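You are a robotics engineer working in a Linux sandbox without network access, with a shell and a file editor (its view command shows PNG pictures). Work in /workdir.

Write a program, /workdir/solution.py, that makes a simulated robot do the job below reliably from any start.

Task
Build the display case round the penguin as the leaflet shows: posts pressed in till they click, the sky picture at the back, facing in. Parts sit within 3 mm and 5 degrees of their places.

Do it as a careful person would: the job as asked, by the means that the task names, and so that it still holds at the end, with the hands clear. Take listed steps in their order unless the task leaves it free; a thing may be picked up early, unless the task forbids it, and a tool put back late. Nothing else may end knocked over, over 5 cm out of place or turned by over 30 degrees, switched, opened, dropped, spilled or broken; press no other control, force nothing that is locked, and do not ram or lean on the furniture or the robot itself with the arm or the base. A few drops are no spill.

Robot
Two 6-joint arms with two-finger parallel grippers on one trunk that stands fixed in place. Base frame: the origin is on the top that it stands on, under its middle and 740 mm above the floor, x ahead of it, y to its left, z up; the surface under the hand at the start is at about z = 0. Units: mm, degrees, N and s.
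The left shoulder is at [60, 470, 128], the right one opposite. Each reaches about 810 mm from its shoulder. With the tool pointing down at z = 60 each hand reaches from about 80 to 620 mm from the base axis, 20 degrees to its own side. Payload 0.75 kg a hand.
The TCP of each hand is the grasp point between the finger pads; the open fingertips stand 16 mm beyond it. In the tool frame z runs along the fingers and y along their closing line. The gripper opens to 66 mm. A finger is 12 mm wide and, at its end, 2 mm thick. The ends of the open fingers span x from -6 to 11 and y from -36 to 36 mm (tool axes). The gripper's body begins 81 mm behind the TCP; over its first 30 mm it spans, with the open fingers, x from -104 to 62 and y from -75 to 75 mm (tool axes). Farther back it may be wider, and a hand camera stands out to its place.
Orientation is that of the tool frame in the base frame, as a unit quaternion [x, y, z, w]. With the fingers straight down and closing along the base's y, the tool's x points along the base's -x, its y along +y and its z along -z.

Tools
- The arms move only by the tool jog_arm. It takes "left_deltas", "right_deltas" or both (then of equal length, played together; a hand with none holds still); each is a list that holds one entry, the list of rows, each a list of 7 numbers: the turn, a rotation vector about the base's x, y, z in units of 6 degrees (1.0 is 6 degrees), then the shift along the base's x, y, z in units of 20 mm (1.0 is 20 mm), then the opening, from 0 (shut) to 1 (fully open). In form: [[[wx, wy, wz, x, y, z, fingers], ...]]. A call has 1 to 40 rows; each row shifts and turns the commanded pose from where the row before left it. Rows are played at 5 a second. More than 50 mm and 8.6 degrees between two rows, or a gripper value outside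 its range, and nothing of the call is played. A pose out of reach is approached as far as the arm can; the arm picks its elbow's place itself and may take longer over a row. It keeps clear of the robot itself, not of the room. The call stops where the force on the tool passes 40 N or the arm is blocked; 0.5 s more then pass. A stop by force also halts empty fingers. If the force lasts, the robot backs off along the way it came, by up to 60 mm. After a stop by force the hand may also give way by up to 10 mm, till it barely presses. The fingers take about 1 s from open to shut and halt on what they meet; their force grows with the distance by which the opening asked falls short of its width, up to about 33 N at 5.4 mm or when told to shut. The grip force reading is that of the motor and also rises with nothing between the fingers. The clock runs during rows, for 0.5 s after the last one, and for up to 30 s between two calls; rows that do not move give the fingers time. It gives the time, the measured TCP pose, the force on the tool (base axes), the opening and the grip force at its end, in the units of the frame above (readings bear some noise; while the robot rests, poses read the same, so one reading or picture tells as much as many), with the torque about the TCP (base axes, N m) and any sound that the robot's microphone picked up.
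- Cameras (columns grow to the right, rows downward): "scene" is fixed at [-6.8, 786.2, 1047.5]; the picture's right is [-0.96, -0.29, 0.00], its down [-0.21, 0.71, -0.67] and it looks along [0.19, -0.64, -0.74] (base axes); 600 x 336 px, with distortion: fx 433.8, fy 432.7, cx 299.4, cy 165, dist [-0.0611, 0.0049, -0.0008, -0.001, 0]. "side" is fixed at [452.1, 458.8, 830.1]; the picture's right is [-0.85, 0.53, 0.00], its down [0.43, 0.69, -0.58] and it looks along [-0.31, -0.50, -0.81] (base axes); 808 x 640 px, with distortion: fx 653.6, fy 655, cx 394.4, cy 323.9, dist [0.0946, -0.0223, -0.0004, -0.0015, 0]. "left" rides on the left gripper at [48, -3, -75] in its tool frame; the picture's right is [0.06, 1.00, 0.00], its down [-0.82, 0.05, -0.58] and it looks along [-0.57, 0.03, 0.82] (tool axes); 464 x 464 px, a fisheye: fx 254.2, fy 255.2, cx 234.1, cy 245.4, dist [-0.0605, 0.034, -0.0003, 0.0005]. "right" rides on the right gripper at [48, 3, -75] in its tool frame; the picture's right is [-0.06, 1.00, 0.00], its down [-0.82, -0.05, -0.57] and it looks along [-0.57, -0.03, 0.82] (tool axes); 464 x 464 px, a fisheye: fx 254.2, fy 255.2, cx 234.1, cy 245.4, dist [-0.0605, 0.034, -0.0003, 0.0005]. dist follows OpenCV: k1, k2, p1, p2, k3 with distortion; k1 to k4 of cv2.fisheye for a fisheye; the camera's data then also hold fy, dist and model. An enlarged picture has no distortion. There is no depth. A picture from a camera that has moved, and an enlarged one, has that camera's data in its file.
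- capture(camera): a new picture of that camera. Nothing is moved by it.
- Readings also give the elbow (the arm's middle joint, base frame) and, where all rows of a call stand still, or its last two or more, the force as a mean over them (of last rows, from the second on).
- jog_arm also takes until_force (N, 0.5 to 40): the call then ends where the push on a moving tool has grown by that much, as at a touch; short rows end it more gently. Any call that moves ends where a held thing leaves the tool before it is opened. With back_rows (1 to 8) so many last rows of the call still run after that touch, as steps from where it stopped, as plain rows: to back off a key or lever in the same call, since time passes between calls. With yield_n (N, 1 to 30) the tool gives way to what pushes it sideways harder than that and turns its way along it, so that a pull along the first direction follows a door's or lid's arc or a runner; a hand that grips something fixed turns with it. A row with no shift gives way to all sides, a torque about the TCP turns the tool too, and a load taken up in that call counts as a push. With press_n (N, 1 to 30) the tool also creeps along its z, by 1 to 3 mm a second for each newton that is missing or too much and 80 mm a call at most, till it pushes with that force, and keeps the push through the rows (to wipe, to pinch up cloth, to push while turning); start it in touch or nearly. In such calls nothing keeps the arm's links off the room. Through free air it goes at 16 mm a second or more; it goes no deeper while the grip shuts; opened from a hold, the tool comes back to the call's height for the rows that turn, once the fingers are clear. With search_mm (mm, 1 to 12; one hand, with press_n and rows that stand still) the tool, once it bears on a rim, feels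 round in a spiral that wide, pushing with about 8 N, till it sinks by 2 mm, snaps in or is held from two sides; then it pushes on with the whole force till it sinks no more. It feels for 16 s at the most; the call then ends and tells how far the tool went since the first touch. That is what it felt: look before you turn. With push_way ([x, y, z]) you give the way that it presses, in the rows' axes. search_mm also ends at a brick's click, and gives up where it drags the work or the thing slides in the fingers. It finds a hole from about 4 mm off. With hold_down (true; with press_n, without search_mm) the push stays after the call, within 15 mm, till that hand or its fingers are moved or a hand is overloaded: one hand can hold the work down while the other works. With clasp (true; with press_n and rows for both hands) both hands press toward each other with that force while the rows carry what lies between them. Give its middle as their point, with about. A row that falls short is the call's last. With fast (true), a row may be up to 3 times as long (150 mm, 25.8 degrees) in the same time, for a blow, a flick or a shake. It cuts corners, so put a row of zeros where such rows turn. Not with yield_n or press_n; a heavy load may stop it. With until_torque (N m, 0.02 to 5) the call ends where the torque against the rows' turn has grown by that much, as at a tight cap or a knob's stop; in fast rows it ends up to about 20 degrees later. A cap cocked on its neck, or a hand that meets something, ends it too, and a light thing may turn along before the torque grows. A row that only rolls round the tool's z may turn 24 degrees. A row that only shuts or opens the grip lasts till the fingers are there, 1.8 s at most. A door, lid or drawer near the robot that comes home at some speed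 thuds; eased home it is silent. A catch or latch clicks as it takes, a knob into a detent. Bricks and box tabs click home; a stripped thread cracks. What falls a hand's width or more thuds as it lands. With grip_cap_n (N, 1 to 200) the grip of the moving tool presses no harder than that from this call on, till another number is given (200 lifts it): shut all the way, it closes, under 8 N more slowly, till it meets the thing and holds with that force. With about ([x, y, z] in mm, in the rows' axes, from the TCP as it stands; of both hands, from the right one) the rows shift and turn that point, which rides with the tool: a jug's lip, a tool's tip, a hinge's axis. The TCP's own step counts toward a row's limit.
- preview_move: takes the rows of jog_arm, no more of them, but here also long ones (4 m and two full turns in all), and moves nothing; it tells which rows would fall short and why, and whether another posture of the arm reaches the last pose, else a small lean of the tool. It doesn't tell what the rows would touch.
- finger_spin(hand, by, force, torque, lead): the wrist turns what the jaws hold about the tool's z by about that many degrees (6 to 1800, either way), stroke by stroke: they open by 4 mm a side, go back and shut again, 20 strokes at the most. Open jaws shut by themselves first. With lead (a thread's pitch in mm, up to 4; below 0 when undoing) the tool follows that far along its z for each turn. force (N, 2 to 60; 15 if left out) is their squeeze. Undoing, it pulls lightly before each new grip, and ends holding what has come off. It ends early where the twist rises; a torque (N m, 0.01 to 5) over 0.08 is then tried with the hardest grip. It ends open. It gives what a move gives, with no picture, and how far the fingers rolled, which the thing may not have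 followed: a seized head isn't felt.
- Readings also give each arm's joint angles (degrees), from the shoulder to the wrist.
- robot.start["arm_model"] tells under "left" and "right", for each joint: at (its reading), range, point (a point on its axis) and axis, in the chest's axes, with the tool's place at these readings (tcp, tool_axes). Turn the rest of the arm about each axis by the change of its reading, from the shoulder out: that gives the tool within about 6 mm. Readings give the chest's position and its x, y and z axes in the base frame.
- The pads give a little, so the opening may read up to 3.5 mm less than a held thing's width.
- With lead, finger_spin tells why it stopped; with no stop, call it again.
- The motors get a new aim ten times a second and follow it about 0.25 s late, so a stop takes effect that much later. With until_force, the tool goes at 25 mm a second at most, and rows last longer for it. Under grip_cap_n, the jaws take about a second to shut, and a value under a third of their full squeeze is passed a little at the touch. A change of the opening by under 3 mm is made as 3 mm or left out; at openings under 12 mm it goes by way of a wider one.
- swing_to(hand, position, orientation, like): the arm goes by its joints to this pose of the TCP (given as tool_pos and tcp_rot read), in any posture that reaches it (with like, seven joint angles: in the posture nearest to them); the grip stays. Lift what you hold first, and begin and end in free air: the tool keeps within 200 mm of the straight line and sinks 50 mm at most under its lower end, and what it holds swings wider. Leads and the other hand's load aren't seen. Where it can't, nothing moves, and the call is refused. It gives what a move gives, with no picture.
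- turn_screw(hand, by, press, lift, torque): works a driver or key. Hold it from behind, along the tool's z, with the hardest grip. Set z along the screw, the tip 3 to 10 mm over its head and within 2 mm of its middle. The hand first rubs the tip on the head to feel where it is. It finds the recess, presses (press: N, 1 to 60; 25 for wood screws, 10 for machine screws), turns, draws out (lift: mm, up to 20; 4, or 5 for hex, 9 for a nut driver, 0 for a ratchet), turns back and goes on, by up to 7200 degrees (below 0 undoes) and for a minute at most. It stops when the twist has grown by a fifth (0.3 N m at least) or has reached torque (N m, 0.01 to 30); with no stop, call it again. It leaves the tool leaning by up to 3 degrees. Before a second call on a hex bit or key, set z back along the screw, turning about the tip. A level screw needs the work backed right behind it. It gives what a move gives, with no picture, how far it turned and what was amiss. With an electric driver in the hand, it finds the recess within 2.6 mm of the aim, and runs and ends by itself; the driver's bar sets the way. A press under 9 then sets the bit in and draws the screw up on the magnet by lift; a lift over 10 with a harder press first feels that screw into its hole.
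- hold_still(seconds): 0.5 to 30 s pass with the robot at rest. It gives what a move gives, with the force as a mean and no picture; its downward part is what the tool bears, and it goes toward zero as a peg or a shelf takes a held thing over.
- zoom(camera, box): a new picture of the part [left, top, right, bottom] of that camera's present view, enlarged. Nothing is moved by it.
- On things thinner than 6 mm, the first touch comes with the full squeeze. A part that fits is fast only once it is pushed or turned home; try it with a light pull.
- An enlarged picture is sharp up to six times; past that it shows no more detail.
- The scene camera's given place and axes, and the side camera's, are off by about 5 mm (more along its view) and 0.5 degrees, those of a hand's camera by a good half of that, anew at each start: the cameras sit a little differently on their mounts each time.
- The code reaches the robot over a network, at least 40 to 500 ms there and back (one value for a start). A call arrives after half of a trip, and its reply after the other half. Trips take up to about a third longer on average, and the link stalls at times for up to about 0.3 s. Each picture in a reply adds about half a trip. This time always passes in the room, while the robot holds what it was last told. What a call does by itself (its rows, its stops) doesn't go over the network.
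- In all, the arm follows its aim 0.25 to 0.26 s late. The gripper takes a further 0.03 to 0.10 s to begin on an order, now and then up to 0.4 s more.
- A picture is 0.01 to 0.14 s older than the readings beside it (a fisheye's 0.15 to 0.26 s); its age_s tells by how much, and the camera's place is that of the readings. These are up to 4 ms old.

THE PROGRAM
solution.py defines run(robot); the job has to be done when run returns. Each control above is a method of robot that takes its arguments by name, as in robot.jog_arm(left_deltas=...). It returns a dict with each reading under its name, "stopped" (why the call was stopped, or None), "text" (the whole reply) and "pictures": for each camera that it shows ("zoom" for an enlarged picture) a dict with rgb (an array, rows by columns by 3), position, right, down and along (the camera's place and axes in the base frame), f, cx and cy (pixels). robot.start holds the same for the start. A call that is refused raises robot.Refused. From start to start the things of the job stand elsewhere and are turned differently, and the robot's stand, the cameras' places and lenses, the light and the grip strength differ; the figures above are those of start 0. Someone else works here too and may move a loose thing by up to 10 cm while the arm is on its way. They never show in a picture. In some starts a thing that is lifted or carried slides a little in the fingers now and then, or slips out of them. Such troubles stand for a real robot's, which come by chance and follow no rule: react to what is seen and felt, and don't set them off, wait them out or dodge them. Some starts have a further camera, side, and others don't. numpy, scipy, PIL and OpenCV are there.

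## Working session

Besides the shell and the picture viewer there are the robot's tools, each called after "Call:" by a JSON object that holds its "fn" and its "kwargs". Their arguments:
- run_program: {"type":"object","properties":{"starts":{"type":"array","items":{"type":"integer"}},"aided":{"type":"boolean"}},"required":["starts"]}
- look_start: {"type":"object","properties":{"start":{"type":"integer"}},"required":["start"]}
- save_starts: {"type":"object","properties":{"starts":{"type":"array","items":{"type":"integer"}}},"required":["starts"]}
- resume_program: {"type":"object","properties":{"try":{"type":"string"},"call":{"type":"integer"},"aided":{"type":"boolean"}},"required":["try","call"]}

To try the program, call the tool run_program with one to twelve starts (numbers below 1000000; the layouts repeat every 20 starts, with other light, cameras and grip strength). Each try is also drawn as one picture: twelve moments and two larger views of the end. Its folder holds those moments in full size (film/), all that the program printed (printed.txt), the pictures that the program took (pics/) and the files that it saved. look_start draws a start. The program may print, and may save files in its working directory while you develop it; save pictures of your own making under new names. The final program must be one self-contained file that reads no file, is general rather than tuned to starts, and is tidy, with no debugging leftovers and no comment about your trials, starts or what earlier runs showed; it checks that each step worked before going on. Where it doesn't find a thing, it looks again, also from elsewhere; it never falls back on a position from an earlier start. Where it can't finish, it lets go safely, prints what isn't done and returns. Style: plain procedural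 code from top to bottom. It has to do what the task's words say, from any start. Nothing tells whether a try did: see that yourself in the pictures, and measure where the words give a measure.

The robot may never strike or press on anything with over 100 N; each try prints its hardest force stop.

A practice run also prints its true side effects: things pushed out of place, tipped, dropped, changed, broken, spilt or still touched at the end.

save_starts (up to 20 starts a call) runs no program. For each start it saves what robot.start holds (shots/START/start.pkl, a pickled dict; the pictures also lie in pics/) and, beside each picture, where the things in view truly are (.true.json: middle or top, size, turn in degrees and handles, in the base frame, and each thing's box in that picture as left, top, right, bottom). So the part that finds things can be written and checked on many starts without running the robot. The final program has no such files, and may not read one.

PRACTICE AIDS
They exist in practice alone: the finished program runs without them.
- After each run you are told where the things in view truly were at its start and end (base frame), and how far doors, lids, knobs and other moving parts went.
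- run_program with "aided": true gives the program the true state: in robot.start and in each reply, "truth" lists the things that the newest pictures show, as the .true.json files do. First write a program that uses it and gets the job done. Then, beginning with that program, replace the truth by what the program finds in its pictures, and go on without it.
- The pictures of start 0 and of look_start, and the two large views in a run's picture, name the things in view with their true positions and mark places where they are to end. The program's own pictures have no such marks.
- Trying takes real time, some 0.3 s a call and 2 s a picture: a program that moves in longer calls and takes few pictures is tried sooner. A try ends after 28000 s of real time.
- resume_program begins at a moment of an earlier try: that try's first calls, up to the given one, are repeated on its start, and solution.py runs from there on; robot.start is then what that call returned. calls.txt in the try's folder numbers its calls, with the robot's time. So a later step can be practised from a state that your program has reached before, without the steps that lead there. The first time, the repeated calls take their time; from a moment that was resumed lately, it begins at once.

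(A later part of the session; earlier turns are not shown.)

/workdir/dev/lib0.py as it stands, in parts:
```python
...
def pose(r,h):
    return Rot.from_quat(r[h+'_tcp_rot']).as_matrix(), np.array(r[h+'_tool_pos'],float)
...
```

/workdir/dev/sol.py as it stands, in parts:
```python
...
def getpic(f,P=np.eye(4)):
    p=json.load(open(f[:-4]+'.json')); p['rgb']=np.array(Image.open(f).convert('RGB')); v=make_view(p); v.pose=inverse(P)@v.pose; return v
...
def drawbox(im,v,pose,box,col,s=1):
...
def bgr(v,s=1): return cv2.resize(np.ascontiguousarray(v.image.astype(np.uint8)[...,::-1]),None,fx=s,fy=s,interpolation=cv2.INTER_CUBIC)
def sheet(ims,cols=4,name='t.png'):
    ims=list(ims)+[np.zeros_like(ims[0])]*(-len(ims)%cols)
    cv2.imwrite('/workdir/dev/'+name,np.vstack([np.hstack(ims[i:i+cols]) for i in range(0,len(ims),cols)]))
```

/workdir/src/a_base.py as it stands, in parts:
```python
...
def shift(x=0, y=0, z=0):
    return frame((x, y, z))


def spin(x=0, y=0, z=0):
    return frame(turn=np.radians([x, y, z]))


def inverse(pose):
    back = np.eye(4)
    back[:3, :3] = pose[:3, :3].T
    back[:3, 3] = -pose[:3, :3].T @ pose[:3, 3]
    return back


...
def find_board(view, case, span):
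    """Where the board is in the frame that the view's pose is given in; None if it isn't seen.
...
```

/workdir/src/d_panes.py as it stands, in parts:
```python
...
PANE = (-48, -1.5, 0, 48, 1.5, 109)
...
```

Call:
{"fn": "run_program", "kwargs": {"starts": [612,613,614,615,616,617,618,619,620,621,622,623]}}

```text
start 612: the program ran to its end; ended at 749 s after 718 calls; force stops 0; side effects: none; picture: runs/044_start612/film.png
truly, at the start (base frame, mm): sky pane middle [370.0, -265.0, 68.0], turned -90.0 degrees; clear pane middle [310.0, -265.0, 68.0], turned -90.0 degrees; clear pane middle [250.0, -265.0, 68.0], turned -90.0 degrees; clear pane middle [190.0, -265.0, 68.0], turned -90.0 degrees; case lid middle [229.0, 256.0, 22.0], turned -1.0 degrees; grooved corner post middle [355.0, 240.0, 75.0], turned -90.0 degrees; grooved corner post middle [355.0, 185.0, 75.0], turned -90.0 degrees; grooved corner post middle [355.0, 130.0, 75.0], turned -90.0 degrees; grooved corner post middle [355.0, 75.0, 75.0], turned -90.0 degrees; penguin plinth middle [275.0, -50.0, 54.0], turned -90.0 degrees; blue work board middle [295.0, -50.0, 16.0], turned -90.0 degrees; display case leaflet middle [582.0, -56.0, 133.0], turned -89.0 degrees
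truly, at the end (base frame, mm): sky pane middle [327.0, -49.0, 86.0], turned -90.0 degrees; clear pane middle [275.0, -101.0, 86.0], turned -180.0 degrees; clear pane middle [224.0, -49.0, 86.0], turned -90.0 degrees; clear pane middle [275.0, 3.0, 86.0], turned 180.0 degrees; case lid middle [275.0, -50.0, 154.0], turned 0.0 degrees; grooved corner post middle [327.0, -102.0, 83.0], turned -90.0 degrees; grooved corner post middle [223.0, -102.0, 83.0], turned -90.0 degrees; grooved corner post middle [223.0, 2.0, 83.0], turned -90.0 degrees; grooved corner post middle [327.0, 2.0, 83.0], turned -90.0 degrees; penguin plinth middle [275.0, -50.0, 54.0], turned -90.0 degrees; blue work board middle [295.0, -50.0, 16.0], turned -90.0 degrees; display case leaflet middle [582.0, -56.0, 133.0], turned -89.0 degrees; clay doughnut middle [240.0, 530.0, 9.0], turned 90.0 degrees
The display case is built.

start 613: the program ran to its end; ended at 959 s after 695 calls; force stops 0; side effects: none; picture: runs/044_start613/film.png
truly, at the start (base frame, mm): sky pane middle [370.0, -215.0, 68.0], turned -90.0 degrees; clear pane middle [310.0, -215.0, 68.0], turned -90.0 degrees; clear pane middle [250.0, -215.0, 68.0], turned -90.0 degrees; clear pane middle [190.0, -215.0, 68.0], turned -90.0 degrees; case lid middle [248.0, 181.0, 22.0], turned 91.0 degrees; grooved corner post middle [355.0, 290.0, 75.0], turned -90.0 degrees; grooved corner post middle [355.0, 235.0, 75.0], turned -90.0 degrees; grooved corner post middle [355.0, 180.0, 75.0], turned -90.0 degrees; grooved corner post middle [355.0, 125.0, 75.0], turned -90.0 degrees; penguin plinth middle [275.0, 0.0, 54.0], turned -90.0 degrees; blue work board middle [295.0, 0.0, 16.0], turned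 -90.0 degrees; display case leaflet middle [561.0, -12.0, 133.0], turned -90.0 degrees
truly, at the end (base frame, mm): sky pane middle [326.0, 2.0, 86.0], turned -90.0 degrees; clear pane middle [275.0, -51.0, 86.0], turned -180.0 degrees; clear pane middle [223.0, 1.0, 86.0], turned -90.0 degrees; clear pane middle [275.0, 53.0, 86.0], turned 0.0 degrees; case lid middle [275.0, 0.0, 154.0], turned 90.0 degrees; grooved corner post middle [327.0, -51.0, 83.0], turned -89.0 degrees; grooved corner post middle [223.0, -51.0, 83.0], turned -90.0 degrees; grooved corner post middle [222.0, 53.0, 83.0], turned -90.0 degrees; grooved corner post middle [326.0, 53.0, 83.0], turned -89.0 degrees; penguin plinth middle [275.0, 1.0, 54.0], turned -90.0 degrees; blue work board middle [295.0, 0.0, 16.0], turned -90.0 degrees; display case leaflet middle [561.0, -12.0, 133.0], turned -90.0 degrees; clay doughnut middle [240.0, 580.0, 9.0], turned 90.0 degrees
The display case is built.

start 614: the program ran to its end; ended at 774 s after 735 calls; force stops 0; side effects: none; picture: runs/044_start614/film.png
truly, at the start (base frame, mm): sky pane middle [420.0, -165.0, 68.0], turned -90.0 degrees; clear pane middle [360.0, -165.0, 68.0], turned -90.0 degrees; clear pane middle [300.0, -165.0, 68.0], turned -90.0 degrees; clear pane middle [240.0, -165.0, 68.0], turned -90.0 degrees; case lid middle [239.0, 232.0, 22.0], turned 95.0 degrees; grooved corner post middle [405.0, 340.0, 75.0], turned -90.0 degrees; grooved corner post middle [405.0, 285.0, 75.0], turned -90.0 degrees; grooved corner post middle [405.0, 230.0, 75.0], turned -90.0 degrees; grooved corner post middle [405.0, 175.0, 75.0], turned -90.0 degrees; penguin plinth middle [325.0, 50.0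, 54.0], turned -90.0 degrees; blue work board middle [345.0, 50.0, 16.0], turned -90.0 degrees; display case leaflet middle [637.0, 78.0, 133.0], turned -89.0 degrees
truly, at the end (base frame, mm): sky pane middle [377.0, 51.0, 86.0], turned -90.0 degrees; clear pane middle [325.0, -2.0, 86.0], turned -180.0 degrees; clear pane middle [273.0, 50.0, 86.0], turned -90.0 degrees; clear pane middle [325.0, 102.0, 86.0], turned 0.0 degrees; case lid middle [326.0, 50.0, 154.0], turned 90.0 degrees; grooved corner post middle [377.0, -1.0, 83.0], turned -89.0 degrees; grooved corner post middle [273.0, -2.0, 83.0], turned -90.0 degrees; grooved corner post middle [273.0, 102.0, 83.0], turned -89.0 degrees; grooved corner post middle [377.0, 103.0, 83.0], turned -90.0 degrees; penguin plinth middle [325.0, 50.0, 54.0], turned -90.0 degrees; blue work board middle [345.0, 50.0, 16.0], turned -90.0 degrees; display case leaflet middle [637.0, 78.0, 133.0], turned -89.0 degrees; clay doughnut middle [290.0, 630.0, 9.0], turned 90.0 degrees
The display case is built.

start 615: the program ran to its end; ended at 762 s after 703 calls; force stops 0; side effects: none; picture: runs/044_start615/film.png
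truly, at the start (base frame, mm): sky pane middle [370.0, -215.0, 68.0], turned -90.0 degrees; clear pane middle [310.0, -215.0, 68.0], turned -90.0 degrees; clear pane middle [250.0, -215.0, 68.0], turned -90.0 degrees; clear pane middle [190.0, -215.0, 68.0], turned -90.0 degrees; case lid middle [247.0, 255.0, 22.0], turned -10.0 degrees; grooved corner post middle [355.0, 290.0, 75.0], turned -90.0 degrees; grooved corner post middle [355.0, 235.0, 75.0], turned -90.0 degrees; grooved corner post middle [355.0, 180.0, 75.0], turned -90.0 degrees; grooved corner post middle [355.0, 125.0, 75.0], turned -90.0 degrees; penguin plinth middle [275.0, 0.0, 54.0], turned -90.0 degrees; blue work board middle [295.0, 0.0, 16.0], turned -90.0 degrees; display case leaflet middle [590.0, 2.0, 133.0], turned -89.0 degrees
truly, at the end (base frame, mm): sky pane middle [327.0, 0.0, 86.0], turned -90.0 degrees; clear pane middle [275.0, -52.0, 86.0], turned 180.0 degrees; clear pane middle [223.0, 0.0, 86.0], turned -90.0 degrees; clear pane middle [275.0, 52.0, 86.0], turned 0.0 degrees; case lid middle [276.0, 0.0, 154.0], turned 0.0 degrees; grooved corner post middle [327.0, -52.0, 83.0], turned -90.0 degrees; grooved corner post middle [223.0, -52.0, 83.0], turned -90.0 degrees; grooved corner post middle [223.0, 52.0, 83.0], turned -90.0 degrees; grooved corner post middle [327.0, 52.0, 83.0], turned -90.0 degrees; penguin plinth middle [275.0, 0.0, 54.0], turned -90.0 degrees; blue work board middle [295.0, 0.0, 16.0], turned -90.0 degrees; display case leaflet middle [590.0, 2.0, 133.0], turned -89.0 degrees; clay doughnut middle [240.0, 580.0, 9.0], turned 90.0 degrees
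The display case is built.

start 616: the program ran to its end; ended at 852 s after 666 calls; force stops 0; side effects: none; picture: runs/044_start616/film.png
truly, at the start (base frame, mm): sky pane middle [370.0, -215.0, 68.0], turned -90.0 degrees; clear pane middle [310.0, -215.0, 68.0], turned -90.0 degrees; clear pane middle [250.0, -215.0, 68.0], turned -90.0 degrees; clear pane middle [190.0, -215.0, 68.0], turned -90.0 degrees; case lid middle [148.0, 215.0, 22.0], turned -15.0 degrees; grooved corner post middle [355.0, 290.0, 75.0], turned -90.0 degrees; grooved corner post middle [355.0, 235.0, 75.0], turned -90.0 degrees; grooved corner post middle [355.0, 180.0, 75.0], turned -90.0 degrees; grooved corner post middle [355.0, 125.0, 75.0], turned -90.0 degrees; penguin plinth middle [275.0, 0.0, 54.0], turned -90.0 degrees; blue work board middle [295.0, 0.0, 16.0], turned -90.0 degrees; display case leaflet middle [582.0, -80.0, 133.0], turned -92.0 degrees; clay doughnut middle [240.0, 580.0, 9.0], turned 90.0 degrees
truly, at the end (base frame, mm): sky pane middle [326.0, 1.0, 86.0], turned -90.0 degrees; clear pane middle [396.0, 21.0, 64.0], turned 56.0 degrees; clear pane middle [250.0, -215.0, 68.0], turned -90.0 degrees; clear pane middle [275.0, 53.0, 86.0], turned 0.0 degrees; case lid middle [148.0, 215.0, 22.0], turned -15.0 degrees; grooved corner post middle [327.0, -52.0, 83.0], turned -91.0 degrees; grooved corner post middle [223.0, -51.0, 83.0], turned -89.0 degrees; grooved corner post middle [223.0, 53.0, 83.0], turned -91.0 degrees; grooved corner post middle [327.0, 52.0, 83.0], turned -90.0 degrees; penguin plinth middle [275.0, 0.0, 54.0], turned -90.0 degrees; blue work board middle [295.0, 0.0, 16.0], turned -90.0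 degrees; display case leaflet middle [582.0, -80.0, 133.0], turned -92.0 degrees; clay doughnut middle [240.0, 580.0, 9.0], turned 90.0 degrees
Stopped, since a pane is not in its rack. Not done: right pane, front pane, lid.

start 617: the program ran to its end; ended at 851 s after 708 calls; force stops 0; side effects: none; picture: runs/044_start617/film.png
truly, at the start (base frame, mm): sky pane middle [420.0, -215.0, 68.0], turned -90.0 degrees; clear pane middle [360.0, -215.0, 68.0], turned -90.0 degrees; clear pane middle [300.0, -215.0, 68.0], turned -90.0 degrees; clear pane middle [240.0, -215.0, 68.0], turned -90.0 degrees; case lid middle [189.0, 229.0, 21.0], turned -105.0 degrees; grooved corner post middle [405.0, 290.0, 75.0], turned -90.0 degrees; grooved corner post middle [405.0, 235.0, 75.0], turned -90.0 degrees; grooved corner post middle [405.0, 180.0, 75.0], turned -90.0 degrees; grooved corner post middle [405.0, 125.0, 75.0], turned -90.0 degrees; penguin plinth middle [325.0, 0.0, 54.0], turned -90.0 degrees; blue work board middle [345.0, 0.0, 16.0], turned -90.0 degrees; display case leaflet middle [618.0, -52.0, 133.0], turned -92.0 degrees
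truly, at the end (base frame, mm): sky pane middle [377.0, 1.0, 86.0], turned -90.0 degrees; clear pane middle [325.0, -51.0, 86.0], turned -180.0 degrees; clear pane middle [273.0, 1.0, 86.0], turned -90.0 degrees; clear pane middle [325.0, 53.0, 86.0], turned 0.0 degrees; case lid middle [325.0, 0.0, 154.0], turned -90.0 degrees; grooved corner post middle [377.0, -51.0, 83.0], turned -90.0 degrees; grooved corner post middle [273.0, -51.0, 83.0], turned -90.0 degrees; grooved corner post middle [273.0, 53.0, 83.0], turned -90.0 degrees; grooved corner post middle [377.0, 53.0, 83.0], turned -90.0 degrees; penguin plinth middle [325.0, 1.0, 54.0], turned -90.0 degrees; blue work board middle [345.0, 0.0, 16.0], turned -90.0 degrees; display case leaflet middle [618.0, -52.0, 133.0], turned -92.0 degrees; clay doughnut middle [290.0, 580.0, 9.0], turned 90.0 degrees
The display case is built.

start 618: the program ran to its end; ended at 758 s after 707 calls; force stops 0; side effects: none; picture: runs/044_start618/film.png
truly, at the start (base frame, mm): sky pane middle [370.0, -215.0, 68.0], turned -90.0 degrees; clear pane middle [310.0, -215.0, 68.0], turned -90.0 degrees; clear pane middle [250.0, -215.0, 68.0], turned -90.0 degrees; clear pane middle [190.0, -215.0, 68.0], turned -90.0 degrees; case lid middle [151.0, 177.0, 22.0], turned -1.0 degrees; grooved corner post middle [355.0, 290.0, 75.0], turned -90.0 degrees; grooved corner post middle [355.0, 235.0, 75.0], turned -90.0 degrees; grooved corner post middle [355.0, 180.0, 75.0], turned -90.0 degrees; grooved corner post middle [355.0, 125.0, 75.0], turned -90.0 degrees; penguin plinth middle [275.0, 0.0, 54.0], turned -90.0 degrees; blue work board middle [295.0, 0.0, 16.0], turned -90.0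 degrees; display case leaflet middle [571.0, -27.0, 133.0], turned -93.0 degrees
truly, at the end (base frame, mm): sky pane middle [326.0, 0.0, 86.0], turned -91.0 degrees; clear pane middle [274.0, -52.0, 86.0], turned 179.0 degrees; clear pane middle [223.0, 1.0, 86.0], turned -91.0 degrees; clear pane middle [275.0, 52.0, 86.0], turned -1.0 degrees; case lid middle [275.0, 1.0, 154.0], turned 0.0 degrees; grooved corner post middle [326.0, -52.0, 83.0], turned -90.0 degrees; grooved corner post middle [222.0, -51.0, 83.0], turned -90.0 degrees; grooved corner post middle [223.0, 53.0, 83.0], turned -91.0 degrees; grooved corner post middle [327.0, 52.0, 83.0], turned -90.0 degrees; penguin plinth middle [275.0, 1.0, 54.0], turned -90.0 degrees; blue work board middle [295.0, 0.0, 16.0], turned -90.0 degrees; display case leaflet middle [571.0, -27.0, 133.0], turned -93.0 degrees; clay doughnut middle [240.0, 580.0, 9.0], turned 90.0 degrees
The display case is built.

start 619: the program ran to its end; ended at 937 s after 731 calls; force stops 0; side effects: none; picture: runs/044_start619/film.png
truly, at the start (base frame, mm): sky pane middle [420.0, -165.0, 68.0], turned -90.0 degrees; clear pane middle [360.0, -165.0, 68.0], turned -90.0 degrees; clear pane middle [300.0, -165.0, 68.0], turned -90.0 degrees; clear pane middle [240.0, -165.0, 68.0], turned -90.0 degrees; case lid middle [287.0, 348.0, 22.0], turned 12.0 degrees; grooved corner post middle [405.0, 340.0, 75.0], turned -90.0 degrees; grooved corner post middle [405.0, 285.0, 75.0], turned -90.0 degrees; grooved corner post middle [405.0, 230.0, 75.0], turned -90.0 degrees; grooved corner post middle [405.0, 175.0, 75.0], turned -90.0 degrees; penguin plinth middle [325.0, 50.0, 54.0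], turned -90.0 degrees; blue work board middle [345.0, 50.0, 16.0], turned -90.0 degrees; display case leaflet middle [641.0, 57.0, 133.0], turned -89.0 degrees
truly, at the end (base frame, mm): sky pane middle [376.0, 50.0, 86.0], turned -91.0 degrees; clear pane middle [324.0, -1.0, 86.0], turned 179.0 degrees; clear pane middle [272.0, 52.0, 86.0], turned -91.0 degrees; clear pane middle [325.0, 103.0, 86.0], turned -1.0 degrees; case lid middle [325.0, 50.0, 154.0], turned -1.0 degrees; grooved corner post middle [376.0, -2.0, 83.0], turned -90.0 degrees; grooved corner post middle [272.0, -1.0, 83.0], turned -90.0 degrees; grooved corner post middle [273.0, 103.0, 83.0], turned -90.0 degrees; grooved corner post middle [377.0, 102.0, 83.0], turned -90.0 degrees; penguin plinth middle [324.0, 51.0, 54.0], turned -91.0 degrees; blue work board middle [345.0, 50.0, 16.0], turned -90.0 degrees; display case leaflet middle [641.0, 57.0, 133.0], turned -89.0 degrees; clay doughnut middle [290.0, 630.0, 9.0], turned 90.0 degrees
truly, parts that move: pink mailer right inner wall turns from 90 (shut) to 0 (open) degrees: 0 at the start, 0 to 0 on the way, 0 at the end; pink mailer right wall top turns from 90 (shut) to 0 (open) degrees: 0 at the start, 0 to 0 on the way, 0 at the end; pink mailer right back ear turns from 90 (shut) to 0 (open) degrees: 0 at the start, 0 to 0 on the way, 0 at the end
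The display case is built.

start 620: the program ran to its end; ended at 843 s after 697 calls; force stops 0; side effects: none; picture: runs/044_start620/film.png
truly, at the start (base frame, mm): sky pane middle [370.0, -215.0, 68.0], turned -90.0 degrees; clear pane middle [310.0, -215.0, 68.0], turned -90.0 degrees; clear pane middle [250.0, -215.0, 68.0], turned -90.0 degrees; clear pane middle [190.0, -215.0, 68.0], turned -90.0 degrees; case lid middle [154.0, 174.0, 22.0], turned 0.0 degrees; grooved corner post middle [355.0, 290.0, 75.0], turned -90.0 degrees; grooved corner post middle [355.0, 235.0, 75.0], turned -90.0 degrees; grooved corner post middle [355.0, 180.0, 75.0], turned -90.0 degrees; grooved corner post middle [355.0, 125.0, 75.0], turned -90.0 degrees; penguin plinth middle [275.0, 0.0, 54.0], turned -90.0 degrees; blue work board middle [295.0, 0.0, 16.0], turned -90.0 degrees; display case leaflet middle [577.0, 21.0, 133.0], turned -92.0 degrees
truly, at the end (base frame, mm): sky pane middle [326.0, 0.0, 86.0], turned -90.0 degrees; clear pane middle [273.0, -52.0, 86.0], turned 180.0 degrees; clear pane middle [222.0, 1.0, 86.0], turned -91.0 degrees; clear pane middle [275.0, 52.0, 86.0], turned -1.0 degrees; case lid middle [274.0, 0.0, 154.0], turned 0.0 degrees; grooved corner post middle [326.0, -52.0, 83.0], turned -90.0 degrees; grooved corner post middle [222.0, -51.0, 83.0], turned -90.0 degrees; grooved corner post middle [223.0, 53.0, 83.0], turned -90.0 degrees; grooved corner post middle [327.0, 52.0, 83.0], turned -90.0 degrees; penguin plinth middle [274.0, 1.0, 54.0], turned -90.0 degrees; blue work board middle [295.0, 0.0, 16.0], turned -90.0 degrees; display case leaflet middle [577.0, 21.0, 133.0], turned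 -92.0 degrees; clay doughnut middle [240.0, 580.0, 9.0], turned 90.0 degrees
The display case is built.

start 621: the program ran to its end; ended at 786 s after 697 calls; force stops 0; side effects: none; picture: runs/044_start621/film.png
truly, at the start (base frame, mm): sky pane middle [420.0, -165.0, 68.0], turned -90.0 degrees; clear pane middle [360.0, -165.0, 68.0], turned -90.0 degrees; clear pane middle [300.0, -165.0, 68.0], turned -90.0 degrees; clear pane middle [240.0, -165.0, 68.0], turned -90.0 degrees; case lid middle [256.0, 329.0, 22.0], turned -93.0 degrees; grooved corner post middle [405.0, 340.0, 75.0], turned -90.0 degrees; grooved corner post middle [405.0, 285.0, 75.0], turned -90.0 degrees; grooved corner post middle [405.0, 230.0, 75.0], turned -90.0 degrees; grooved corner post middle [405.0, 175.0, 75.0], turned -90.0 degrees; penguin plinth middle [325.0, 50.0, 54.0], turned -90.0 degrees; blue work board middle [345.0, 50.0, 16.0], turned -90.0 degrees; display case leaflet middle [634.0, -26.0, 133.0], turned -90.0 degrees; clay doughnut middle [290.0, 630.0, 9.0], turned 90.0 degrees
truly, at the end (base frame, mm): sky pane middle [377.0, 51.0, 86.0], turned -90.0 degrees; clear pane middle [324.0, -1.0, 86.0], turned 180.0 degrees; clear pane middle [273.0, 52.0, 86.0], turned -90.0 degrees; clear pane middle [325.0, 103.0, 86.0], turned 0.0 degrees; case lid middle [325.0, 51.0, 154.0], turned -90.0 degrees; grooved corner post middle [376.0, -1.0, 83.0], turned -90.0 degrees; grooved corner post middle [272.0, -1.0, 83.0], turned -89.0 degrees; grooved corner post middle [273.0, 103.0, 83.0], turned -90.0 degrees; grooved corner post middle [377.0, 103.0, 83.0], turned -90.0 degrees; penguin plinth middle [324.0, 51.0,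 54.0], turned -90.0 degrees; blue work board middle [345.0, 50.0, 16.0], turned -90.0 degrees; display case leaflet middle [634.0, -26.0, 133.0], turned -90.0 degrees; clay doughnut middle [290.0, 630.0, 9.0], turned 90.0 degrees
truly, parts that move: pink mailer right inner wall turns from 90 (shut) to 0 (open) degrees: 0 at the start, 0 to 0 on the way, 0 at the end; pink mailer right wall top turns from 90 (shut) to 0 (open) degrees: 0 at the start, 0 to 0 on the way, 0 at the end
The display case is built.

start 622: the program ran to its end; ended at 827 s after 713 calls; force stops 0; side effects: none; picture: runs/044_start622/film.png
truly, at the start (base frame, mm): sky pane middle [370.0, -215.0, 68.0], turned -90.0 degrees; clear pane middle [310.0, -215.0, 68.0], turned -90.0 degrees; clear pane middle [250.0, -215.0, 68.0], turned -90.0 degrees; clear pane middle [190.0, -215.0, 68.0], turned -90.0 degrees; case lid middle [248.0, 233.0, 22.0], turned 88.0 degrees; grooved corner post middle [355.0, 290.0, 75.0], turned -90.0 degrees; grooved corner post middle [355.0, 235.0, 75.0], turned -90.0 degrees; grooved corner post middle [355.0, 180.0, 75.0], turned -90.0 degrees; grooved corner post middle [355.0, 125.0, 75.0], turned -90.0 degrees; penguin plinth middle [275.0, 0.0, 54.0], turned -90.0 degrees; blue work board middle [295.0, 0.0, 16.0], turned -90.0 degrees; display case leaflet middle [574.0, -41.0, 133.0], turned -87.0 degrees
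truly, at the end (base frame, mm): sky pane middle [328.0, 1.0, 86.0], turned -90.0 degrees; clear pane middle [275.0, -51.0, 86.0], turned -180.0 degrees; clear pane middle [223.0, 0.0, 86.0], turned -90.0 degrees; clear pane middle [275.0, 52.0, 86.0], turned 0.0 degrees; case lid middle [276.0, 0.0, 154.0], turned 90.0 degrees; grooved corner post middle [327.0, -51.0, 83.0], turned -90.0 degrees; grooved corner post middle [223.0, -51.0, 83.0], turned -89.0 degrees; grooved corner post middle [223.0, 53.0, 83.0], turned -89.0 degrees; grooved corner post middle [327.0, 53.0, 83.0], turned -89.0 degrees; penguin plinth middle [275.0, 1.0, 54.0], turned -90.0 degrees; blue work board middle [295.0, 0.0, 16.0], turned -90.0 degrees; display case leaflet middle [574.0, -41.0, 133.0], turned -87.0 degrees; clay doughnut middle [240.0, 580.0, 9.0], turned 90.0 degrees
The display case is built.

start 623: the program ran to its end; ended at 773 s after 697 calls; force stops 0; side effects: none; picture: runs/044_start623/film.png
truly, at the start (base frame, mm): sky pane middle [370.0, -215.0, 68.0], turned -90.0 degrees; clear pane middle [310.0, -215.0, 68.0], turned -90.0 degrees; clear pane middle [250.0, -215.0, 68.0], turned -90.0 degrees; clear pane middle [190.0, -215.0, 68.0], turned -90.0 degrees; case lid middle [152.0, 248.0, 22.0], turned 99.0 degrees; grooved corner post middle [355.0, 290.0, 75.0], turned -90.0 degrees; grooved corner post middle [355.0, 235.0, 75.0], turned -90.0 degrees; grooved corner post middle [355.0, 180.0, 75.0], turned -90.0 degrees; grooved corner post middle [355.0, 125.0, 75.0], turned -90.0 degrees; penguin plinth middle [275.0, 0.0, 54.0], turned -90.0 degrees; blue work board middle [295.0, 0.0, 16.0], turned -90.0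 degrees; display case leaflet middle [580.0, 15.0, 133.0], turned -87.0 degrees
truly, at the end (base frame, mm): sky pane middle [327.0, 1.0, 86.0], turned -90.0 degrees; clear pane middle [275.0, -51.0, 86.0], turned 180.0 degrees; clear pane middle [223.0, 0.0, 86.0], turned -90.0 degrees; clear pane middle [275.0, 52.0, 86.0], turned 0.0 degrees; case lid middle [276.0, 0.0, 154.0], turned 90.0 degrees; grooved corner post middle [327.0, -52.0, 83.0], turned -89.0 degrees; grooved corner post middle [223.0, -52.0, 83.0], turned -90.0 degrees; grooved corner post middle [223.0, 52.0, 83.0], turned -90.0 degrees; grooved corner post middle [327.0, 52.0, 83.0], turned -90.0 degrees; penguin plinth middle [275.0, 0.0, 54.0], turned -90.0 degrees; blue work board middle [295.0, 0.0, 16.0], turned -90.0 degrees; display case leaflet middle [580.0, 15.0, 133.0], turned -87.0 degrees; clay doughnut middle [240.0, 580.0, 9.0], turned 90.0 degrees
truly, parts that move: pink mailer right inner wall turns from 90 (shut) to 0 (open) degrees: 0 at the start, 0 to 0 on the way, 0 at the end
The display case is built.
```

View /workdir/runs/044_start616/film.png

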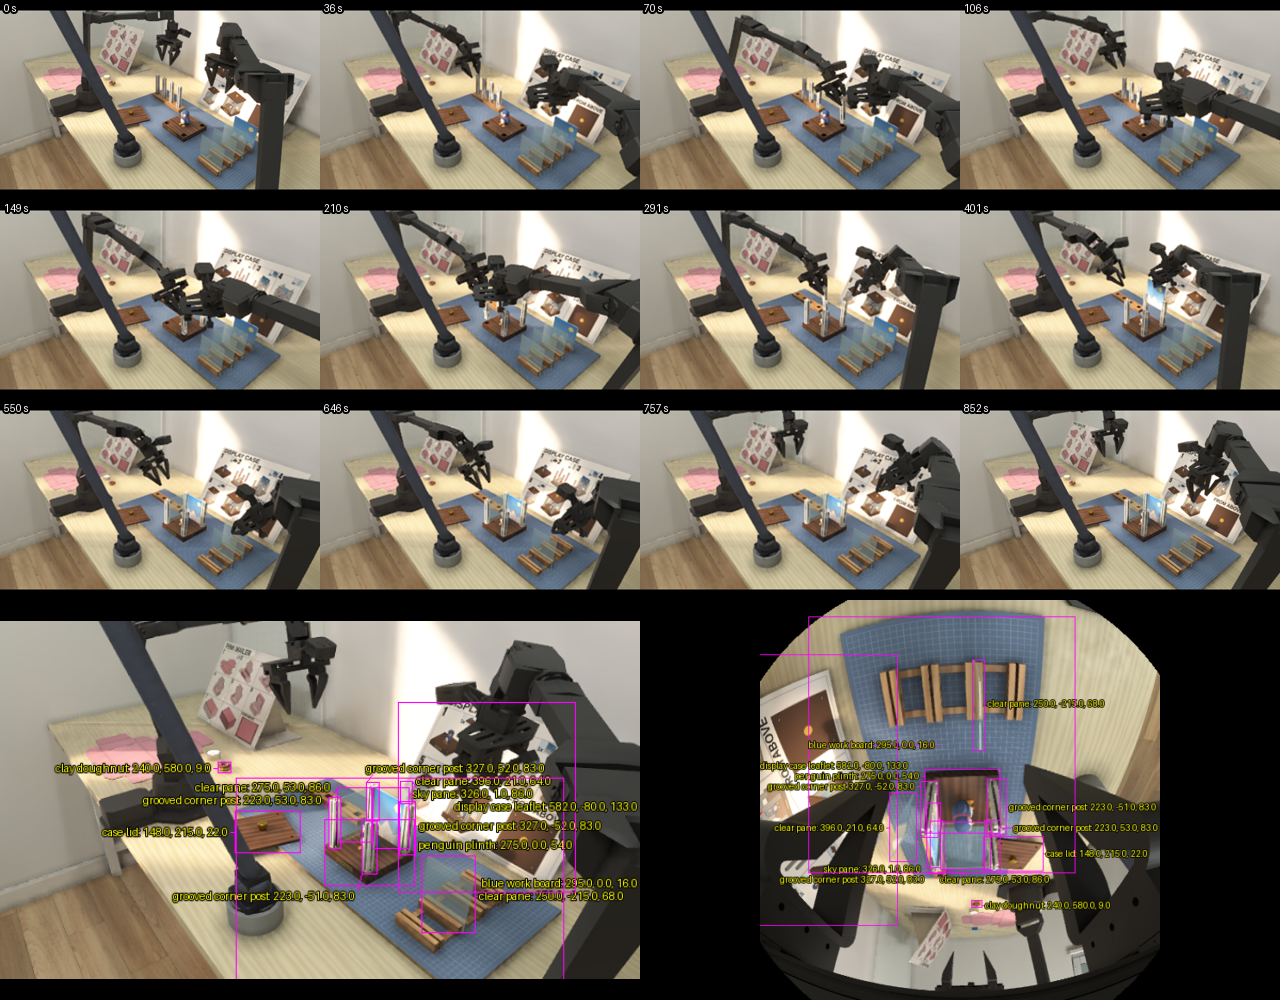

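```bash
cd /workdir/runs/044_start616; cut -c1-260 calls.txt | sed -n '470,600p'; ls pics | tail -60 | tr '\n' ' '
```

```text
470 581.4 s capture
471 586.2 s jog_arm
472 588.9 s jog_arm
473 589.1 s capture
474 590.9 s jog_arm
475 591.0 s capture
476 592.6 s jog_arm
477 592.8 s capture
478 594.3 s jog_arm
479 596.0 s jog_arm
480 597.1 s jog_arm
481 598.1 s jog_arm
482 599.2 s jog_arm
483 600.4 s jog_arm
484 601.6 s jog_arm
485 602.7 s jog_arm
486 603.8 s jog_arm
487 604.9 s jog_arm
488 606.0 s jog_arm
489 607.5 s jog_arm
490 609.2 s jog_arm
491 611.1 s jog_arm
492 613.4 s jog_arm
493 613.6 s capture
494 615.1 s jog_arm
495 615.3 s capture
496 616.4 s jog_arm
497 618.1 s jog_arm
498 619.2 s jog_arm
499 620.3 s jog_arm
500 621.5 s jog_arm
501 622.6 s jog_arm
502 623.7 s jog_arm
503 624.8 s jog_arm
504 625.9 s jog_arm
505 627.0 s jog_arm
506 628.1 s jog_arm
507 629.2 s jog_arm
508 631.0 s jog_arm
509 632.8 s jog_arm
510 634.7 s jog_arm
511 637.0 s jog_arm
512 637.1 s capture
513 638.6 s jog_arm
514 638.8 s capture
515 640.4 s jog_arm
516 641.9 s jog_arm
517 643.0 s jog_arm
518 644.1 s jog_arm
519 645.2 s jog_arm
520 646.3 s jog_arm
521 647.4 s jog_arm
522 648.5 s jog_arm
523 649.6 s jog_arm
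524 650.7 s jog_arm
525 652.0 s jog_arm
526 653.1 s jog_arm
527 654.8 s jog_arm
528 656.4 s jog_arm
529 658.3 s jog_arm
530 660.6 s jog_arm
531 661.5 s jog_arm
532 664.0 s jog_arm
533 667.7 s jog_arm
534 669.2 s jog_arm
535 671.6 s jog_arm
536 671.8 s capture
537 677.2 s jog_arm
538 680.0 s jog_arm
539 680.1 s capture
540 681.9 s jog_arm
541 682.1 s capture
542 683.6 s jog_arm
543 683.8 s capture
544 685.4 s jog_arm
545 687.0 s jog_arm
546 688.1 s jog_arm
547 689.2 s jog_arm
548 690.5 s jog_arm
549 691.5 s jog_arm
550 692.6 s jog_arm
551 693.7 s jog_arm
552 694.8 s jog_arm
553 695.9 s jog_arm
554 697.0 s jog_arm
555 698.5 s jog_arm
556 700.0 s jog_arm
557 701.9 s jog_arm
558 704.2 s jog_arm
559 704.3 s capture
560 705.9 s jog_arm
561 706.0 s capture
562 707.7 s jog_arm
563 709.2 s jog_arm
564 710.3 s jog_arm
565 711.4 s jog_arm
566 712.5 s jog_arm
567 713.5 s jog_arm
568 714.6 s jog_arm
569 715.7 s jog_arm
570 716.8 s jog_arm
571 717.9 s jog_arm
572 719.0 s jog_arm
573 720.1 s jog_arm
574 721.8 s jog_arm
575 723.5 s jog_arm
576 725.4 s jog_arm
577 727.7 s jog_arm
578 727.9 s capture
579 729.4 s jog_arm
580 729.6 s capture
581 731.2 s jog_arm
582 732.9 s jog_arm
583 734.0 s jog_arm
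584 735.1 s jog_arm
585 736.1 s jog_arm
586 737.2 s jog_arm
587 738.3 s jog_arm
588 739.4 s jog_arm
589 740.5 s jog_arm
590 741.6 s jog_arm
591 742.7 s jog_arm
592 744.2 s jog_arm
593 745.9 s jog_arm
594 747.8 s jog_arm
595 750.1 s jog_arm
596 751.0 s jog_arm
597 753.5 s jog_arm
598 757.2 s jog_arm
599 758.5 s jog_arm
600 760.8 s jog_arm
483_right.json 483_right.png 484_zoom.json 484_zoom.png 487_left.json 487_left.png 489_right.json 489_right.png 491_right.json 491_right.png 506_left.json 506_left.png 519_left.json 519_left.png 522_left.json 522_left.png 524_right.json 524_right.png 526_right.json 526_right.png 543_right.json 543_right.png 545_right.json 545_right.png 562_right.json 562_right.png 564_right.json 564_right.png 587_left.json 587_left.png 590_left.json 590_left.png 593_right.json 593_right.png 595_right.json 595_right.png 611_right.json 611_right.png 613_right.json 613_right.png 631_right.json 631_right.png 633_right.json 633_right.png 655_left.json 655_left.png 658_left.json 658_left.png 660_right.json 660_right.png 662_right.json 662_right.png 679_right.json 679_right.png 681_right.json 681_right.png 698_right.json 698_right.png 700_right.json 700_right.png 
```

```bash
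cd /workdir/runs/044_start616; cut -c1-200 calls.txt | sed -n '395,472p' | tr '\n' ';'; echo; ls pics | grep png | sed -n '150,260p' | tr '\n' ' '; ls film; cat printed.txt
```

```text
395 486.7 s jog_arm;396 487.8 s jog_arm;397 488.9 s jog_arm;398 490.0 s jog_arm;399 491.1 s jog_arm;400 492.2 s jog_arm;401 493.3 s jog_arm;402 494.4 s jog_arm;403 495.5 s jog_arm;404 496.6 s jog_arm;405 497.7 s jog_arm;406 497.8 s capture;407 498.2 s zoom;408 498.5 s capture;409 498.9 s zoom;410 500.4 s jog_arm;411 501.5 s jog_arm;412 502.7 s jog_arm;413 503.8 s jog_arm;414 504.9 s jog_arm;415 506.0 s jog_arm;416 507.1 s jog_arm;417 508.2 s jog_arm;418 509.3 s jog_arm;419 510.4 s jog_arm;420 511.5 s jog_arm;421 512.6 s jog_arm;422 513.7 s jog_arm;423 514.8 s jog_arm;424 515.9 s jog_arm;425 517.0 s jog_arm;426 518.1 s jog_arm;427 519.2 s jog_arm;428 520.3 s jog_arm;429 521.4 s jog_arm;430 522.4 s jog_arm;431 524.3 s jog_arm;432 526.6 s jog_arm;433 528.1 s jog_arm;434 529.6 s jog_arm;435 530.9 s jog_arm;436 531.1 s capture;437 531.5 s zoom;438 534.6 s jog_arm;439 537.9 s jog_arm;440 538.1 s capture;441 539.9 s jog_arm;442 540.2 s capture;443 541.7 s jog_arm;444 541.9 s capture;445 543.6 s jog_arm;446 545.3 s jog_arm;447 546.4 s jog_arm;448 547.5 s jog_arm;449 548.6 s jog_arm;450 549.7 s jog_arm;451 550.9 s jog_arm;452 552.0 s jog_arm;453 553.0 s jog_arm;454 554.1 s jog_arm;455 555.2 s jog_arm;456 556.9 s jog_arm;457 558.6 s jog_arm;458 558.8 s capture;459 561.4 s jog_arm;460 563.7 s jog_arm;461 566.5 s jog_arm;462 568.2 s hold_still;463 570.4 s jog_arm;464 572.1 s jog_arm;465 573.0 s jog_arm;466 575.5 s jog_arm;467 576.8 s jog_arm;468 578.1 s jog_arm;469 581.2 s jog_arm;470 581.4 s capture;471 586.2 s jog_arm;472 588.9 s jog_arm;
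00_0s.png
01_36s.png
02_70s.png
03_106s.png
04_149s.png
05_210s.png
06_291s.png
07_401s.png
08_550s.png
09_646s.png
10_757s.png
11_852s.png
Stopped, since a pane is not in its rack. Not done: right pane, front pane, lid.
```

```bash
cd /workdir/runs/044_start616; ls pics | grep png | tail -32 | tr '\n' ' '; cat ../../dev/sol.py; ls ../../dev; cat ../../src/x14.py; cat ../../src/z_debug.py
```

```text
454_right.png 455_zoom.png 483_right.png 484_zoom.png 487_left.png 489_right.png 491_right.png 506_left.png 519_left.png 522_left.png 524_right.png 526_right.png 543_right.png 545_right.png 562_right.png 564_right.png 587_left.png 590_left.png 593_right.png 595_right.png 611_right.png 613_right.png 631_right.png 633_right.png 655_left.png 658_left.png 660_right.png 662_right.png 679_right.png 681_right.png 698_right.png 700_right.png import glob,json,sys,os,pickle
from PIL import Image
src=''.join(open('/workdir/src/'+f).read() for f in 'a_base.py b_arm.py c_posts.py d_panes.py e_lid.py f_job.py'.split())
exec(src)
tell=say=note=trace=record=lambda *a,**k:0
np.set_printoptions(precision=2, suppress=True, linewidth=200)
DEG=np.array([57.296]*3+[1]*3)
def getpic(f,P=np.eye(4)):
    p=json.load(open(f[:-4]+'.json')); p['rgb']=np.array(Image.open(f).convert('RGB')); v=make_view(p); v.pose=inverse(P)@v.pose; return v
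def board_origin(D):
    for f in sorted(glob.glob(D+'/pics/*_left.png'))[1:4]:
        v=getpic(f,shift(300)); b=find_board(v,np.eye(4),108)
        if b is not None:
            x,y,_=v.pose[:3,3]-(inverse(b.pose)@v.pose)[:3,3]
            return shift(275+50*round((x+25)/50),50*round(y/50))
def drawbox(im,v,pose,box,col,s=1):
    c=np.array(box,float).reshape(2,3)
    for a in range(3):
        i,j=(a+1)%3,(a+2)%3
        for p in (0,1):
            for q in (0,1):
                A=c[0].copy();A[i]=c[p,i];A[j]=c[q,j];B=A.copy();B[a]=c[1,a]
                px=(pixels_of(v,apply(pose,np.linspace(A,B,12)))+.5)*s-.5
                cv2.polylines(im,[(px*8).astype(np.int32)],False,col,1,cv2.LINE_AA,3)
def bgr(v,s=1): return cv2.resize(np.ascontiguousarray(v.image.astype(np.uint8)[...,::-1]),None,fx=s,fy=s,interpolation=cv2.INTER_CUBIC)
def sheet(ims,cols=4,name='t.png'):
    ims=list(ims)+[np.zeros_like(ims[0])]*(-len(ims)%cols)
    cv2.imwrite('/workdir/dev/'+name,np.vstack([np.hstack(ims[i:i+cols]) for i in range(0,len(ims),cols)]))
common.py
e10.py
e9.py
ed.py
entry.py
k1.py
k2.py
kin.py
lib0.py
lidoff
lint.py
looks
m_left.png
m_right.png
m_scene.png
m_side.png
mont.py
nm.py
o101.pkl
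o102.txt
o110.pkl
o117.pkl
o119.pkl
o71.txt
o73.pkl
o74.pkl
o77.npy
o81.pkl
o84.pkl
o85.pkl
o94.pkl
o95.pkl
poses006.pkl
poses007.pkl
poses6.pkl
r1.py
sm
sol.py
sv
t.png
t1.py
t10.py
t100.py
t101.py
t102.py
t103.py
t104.py
t105.py
t106.py
t107.py
t108.py
t109.py
t11.py
t110.py
t111.py
t112.py
t113.py
t114.py
t115.py
t116.py
t117.py
t118.py
t119.py
t12.py
t13.py
t14.py
t15.py
t16.py
t17.py
t18.py
t19.py
t2.py
t20.py
t21.py
t22.py
t23.py
t24.py
t25.py
t26.py
t27.py
t28.py
t29.py
t3.py
t30.py
t31.py
t32.py
t4.py
t40.py
t41.py
t42.py
t43.py
t44.py
t45.py
t46.py
t47.py
t48.py
t5.py
t50.py
t51.py
t52.py
t53.py
t54.py
t55.py
t56.py
t57.py
t58.py
t59.py
t6.py
t60.py
t61.py
t62.py
t63.py
t64.py
t65.py
t66.py
t67.py
t7.py
t70.py
t71.py
t72.py
t73.py
t74.py
t75.py
t76.py
t77.py
t78.py
t79.py
t80.py
t81.py
t82.py
t83.py
t84.py
t85.py
t86.py
t87.py
t88.py
t89.py
t9.py
t90.py
t91.py
t92.py
t93.py
t94.py
t95.py
t96.py
u.py
v0.py
v1.py
v2.py


RNG = np.random.default_rng()
PLAN = dict(done=set(), known=None, lid=False)
plain_set_post, plain_find_post, plain_set_lid = set_post, find_post, set_lid


def set_post(hand, other, socket):
    kit = hand.kit
    n = len(kit.posts)
    if n not in PLAN["done"]:
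        PLAN["done"].add(n)
        mode = RNG.choice(["set", "rack", "socket", "plinth"], p=[0.3, 0.3, 0.25, 0.15])
        if mode == "plinth" and n > 1:
            mode = "socket"
        if mode == "rack":
            move(hand, shift(z=36) @ hand.origin)
            look(hand)
            peck(hand, shift(z=1) @ hand.origin, (0, 0, 0), [(0, 0), (1, 1), (-1, 1), (-1, -1), (1, -1)])
        elif mode == "socket":
            global press_post
            keep = press_post

            def press_post(hand, socket):
                for _ in range(8):
                    turn, miss = miss_of(hand, socket)
                    if np.abs(turn).max() < 0.008:
                        break
                    nudge(hand, (*0.6 * miss[:2], -1.0 if miss[2] < 7 else 0), 0.6 * turn)
                raise StopIteration
            try:
                plain_set_post(hand, other, socket)
            except StopIteration:
                pass
            press_post = keep
        else:
            x, y, yaw = RNG.uniform([-25, 82, -30], [42, 98, 40]) if mode == "set" else RNG.uniform([-25, 48, -15], [25, 54, 15])
            z = 9 if mode == "set" else 31
            move(hand, shift(x, y, 161) @ spin(z=yaw))
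            look(hand)
            move(hand, shift(x, y, z + 31) @ spin(z=yaw), 80)
            look(hand)
            glide(hand, shift(x, y, z - 6) @ spin(z=yaw), DOWN, 3, limit=5)
        bear_down(hand, hand.angles, 0)
        PLAN["known"] = pose_of(hand)
        say("   !! INJECT", mode, gap(pose_of(hand), np.eye(4)) * DEG)
        release(hand, 40)
        move(hand, pose_of(hand) @ shift(z=-50), 60)
        raise Trouble("injected slip")
    plain_set_post(hand, other, socket)


def find_post(hand, holes):
    post = plain_find_post(hand, holes)
    NOTES[-1]["known"] = PLAN["known"]
    if np.linalg.norm(gap(post, PLAN["known"])[3:5]) > 12:
        say("   !! STRAY MISSED")
    return post


def set_lid(hand, other):
    if not PLAN["lid"]:
        PLAN["lid"] = True
        x, y, z = RNG.uniform([-8, -8, 20], [8, 8, 55])
        move(hand, hand.kit.case @ LID_SEAT @ shift(z=55))
        move(hand, hand.kit.case @ LID_SEAT @ shift(x, y, z))
        say("   !! INJECT lid", round(x), round(y), round(z))
        release(hand, 40)
        raise Trouble("injected slip")
    plain_set_lid(hand, other)


import pickle
np.set_printoptions(precision=2, suppress=True, linewidth=200)
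NOTES = []
DEG = np.array([57.296] * 3 + [1] * 3)
DEBUG = SimpleNamespace(calls=0, clock=0.0, hands={})


class Counted:
    def __init__(self, robot):
        self.inner = robot

    def __getattr__(self, name):
        thing = getattr(self.inner, name)
        if name in ("start", "Refused"):
            return thing

        def call(**arguments):
            DEBUG.calls += 1
            return thing(**arguments)
        return call


def record(hand, reply):
    DEBUG.clock = reply["clock"]
    DEBUG.hands[hand.name] = hand
    hand.reply = {k: v for k, v in reply.items() if k not in ("pictures", "truth")}
    if reply.get("heard") or reply.get("stopped"):
        say("   !!", hand.name, reply.get("heard"), reply.get("stopped"))


def note(tag, hand, view=None, result=None, **more):
    entry = dict(tag=tag, hand=hand.name, clock=DEBUG.clock, call=DEBUG.calls, pose=tool_of(hand), mount=hand.mount,
                 width=hand.width, held=hand.held, case=hand.kit.case, **more)
    if view is not None:
        entry["view"] = {**vars(view), "image": view.image.astype(np.uint8)}
    if result is not None:
        entry["result"] = {k: v for k, v in vars(result).items() if k != "found"}
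    NOTES.append(entry)


def say(*words):
    with open("say.txt", "a") as f:
        print(f"{DEBUG.calls:4d} {DEBUG.clock:5.0f} n{len(NOTES) - 1:<3d}", *words, file=f)


def trace(tag, hand, goal, point=(0, 0, 0), *more):
    e = -gap(goal @ shift(*point), pose_of(hand) @ shift(*point)) * DEG
    say(f"  {tag:6}", hand.name[0], " ".join(f"{x:.1f}" for x in e[:3]), "|", " ".join(f"{x:.1f}" for x in e[3:]), "F", *hand.force,
        *(["w", hand.width] if tag != "glide" else []), *[np.round(m, 1) for m in more])


def tell(tag, result, reference):
    say(tag, gap(result.pose, reference) * DEG, f"e {result.edges} {result.edge_share:.2f}")


plain_run = run


def run(robot):
    try:
        plain_run(Counted(robot))
    finally:
        pickle.dump(dict(notes=NOTES), open("notes.pkl", "wb"))
```

```bash
cd /workdir/dev; cat > t120.py <<'E'
from sol import *
D='/workdir/runs/044_start616'
P=shift(275,0)
ims=[]
for f in ['519_left','522_left','587_left','590_left']:
    v=getpic(f'{D}/pics/{f}.png',P)
    b=find_board(v,np.eye(4),108)
    if b is not None: v.pose=inverse(b.pose)@v.pose
    im=bgr(v,1.6)
    print(f,v.pose[:3,3])
    if f in('587_left',): drawbox(im,v,shift(121,21,9)@spin(z=56-0),PANE,(0,0,255),1.6)
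    ims.append(im)
sheet(ims,2)
E
python3 t120.py
```

```text
519_left [ -4.91 292.92 344.92]
522_left [-91.56 146.7  248.45]
587_left [ -2.81 292.25 347.87]
590_left [-89.41 146.83 250.93]
```

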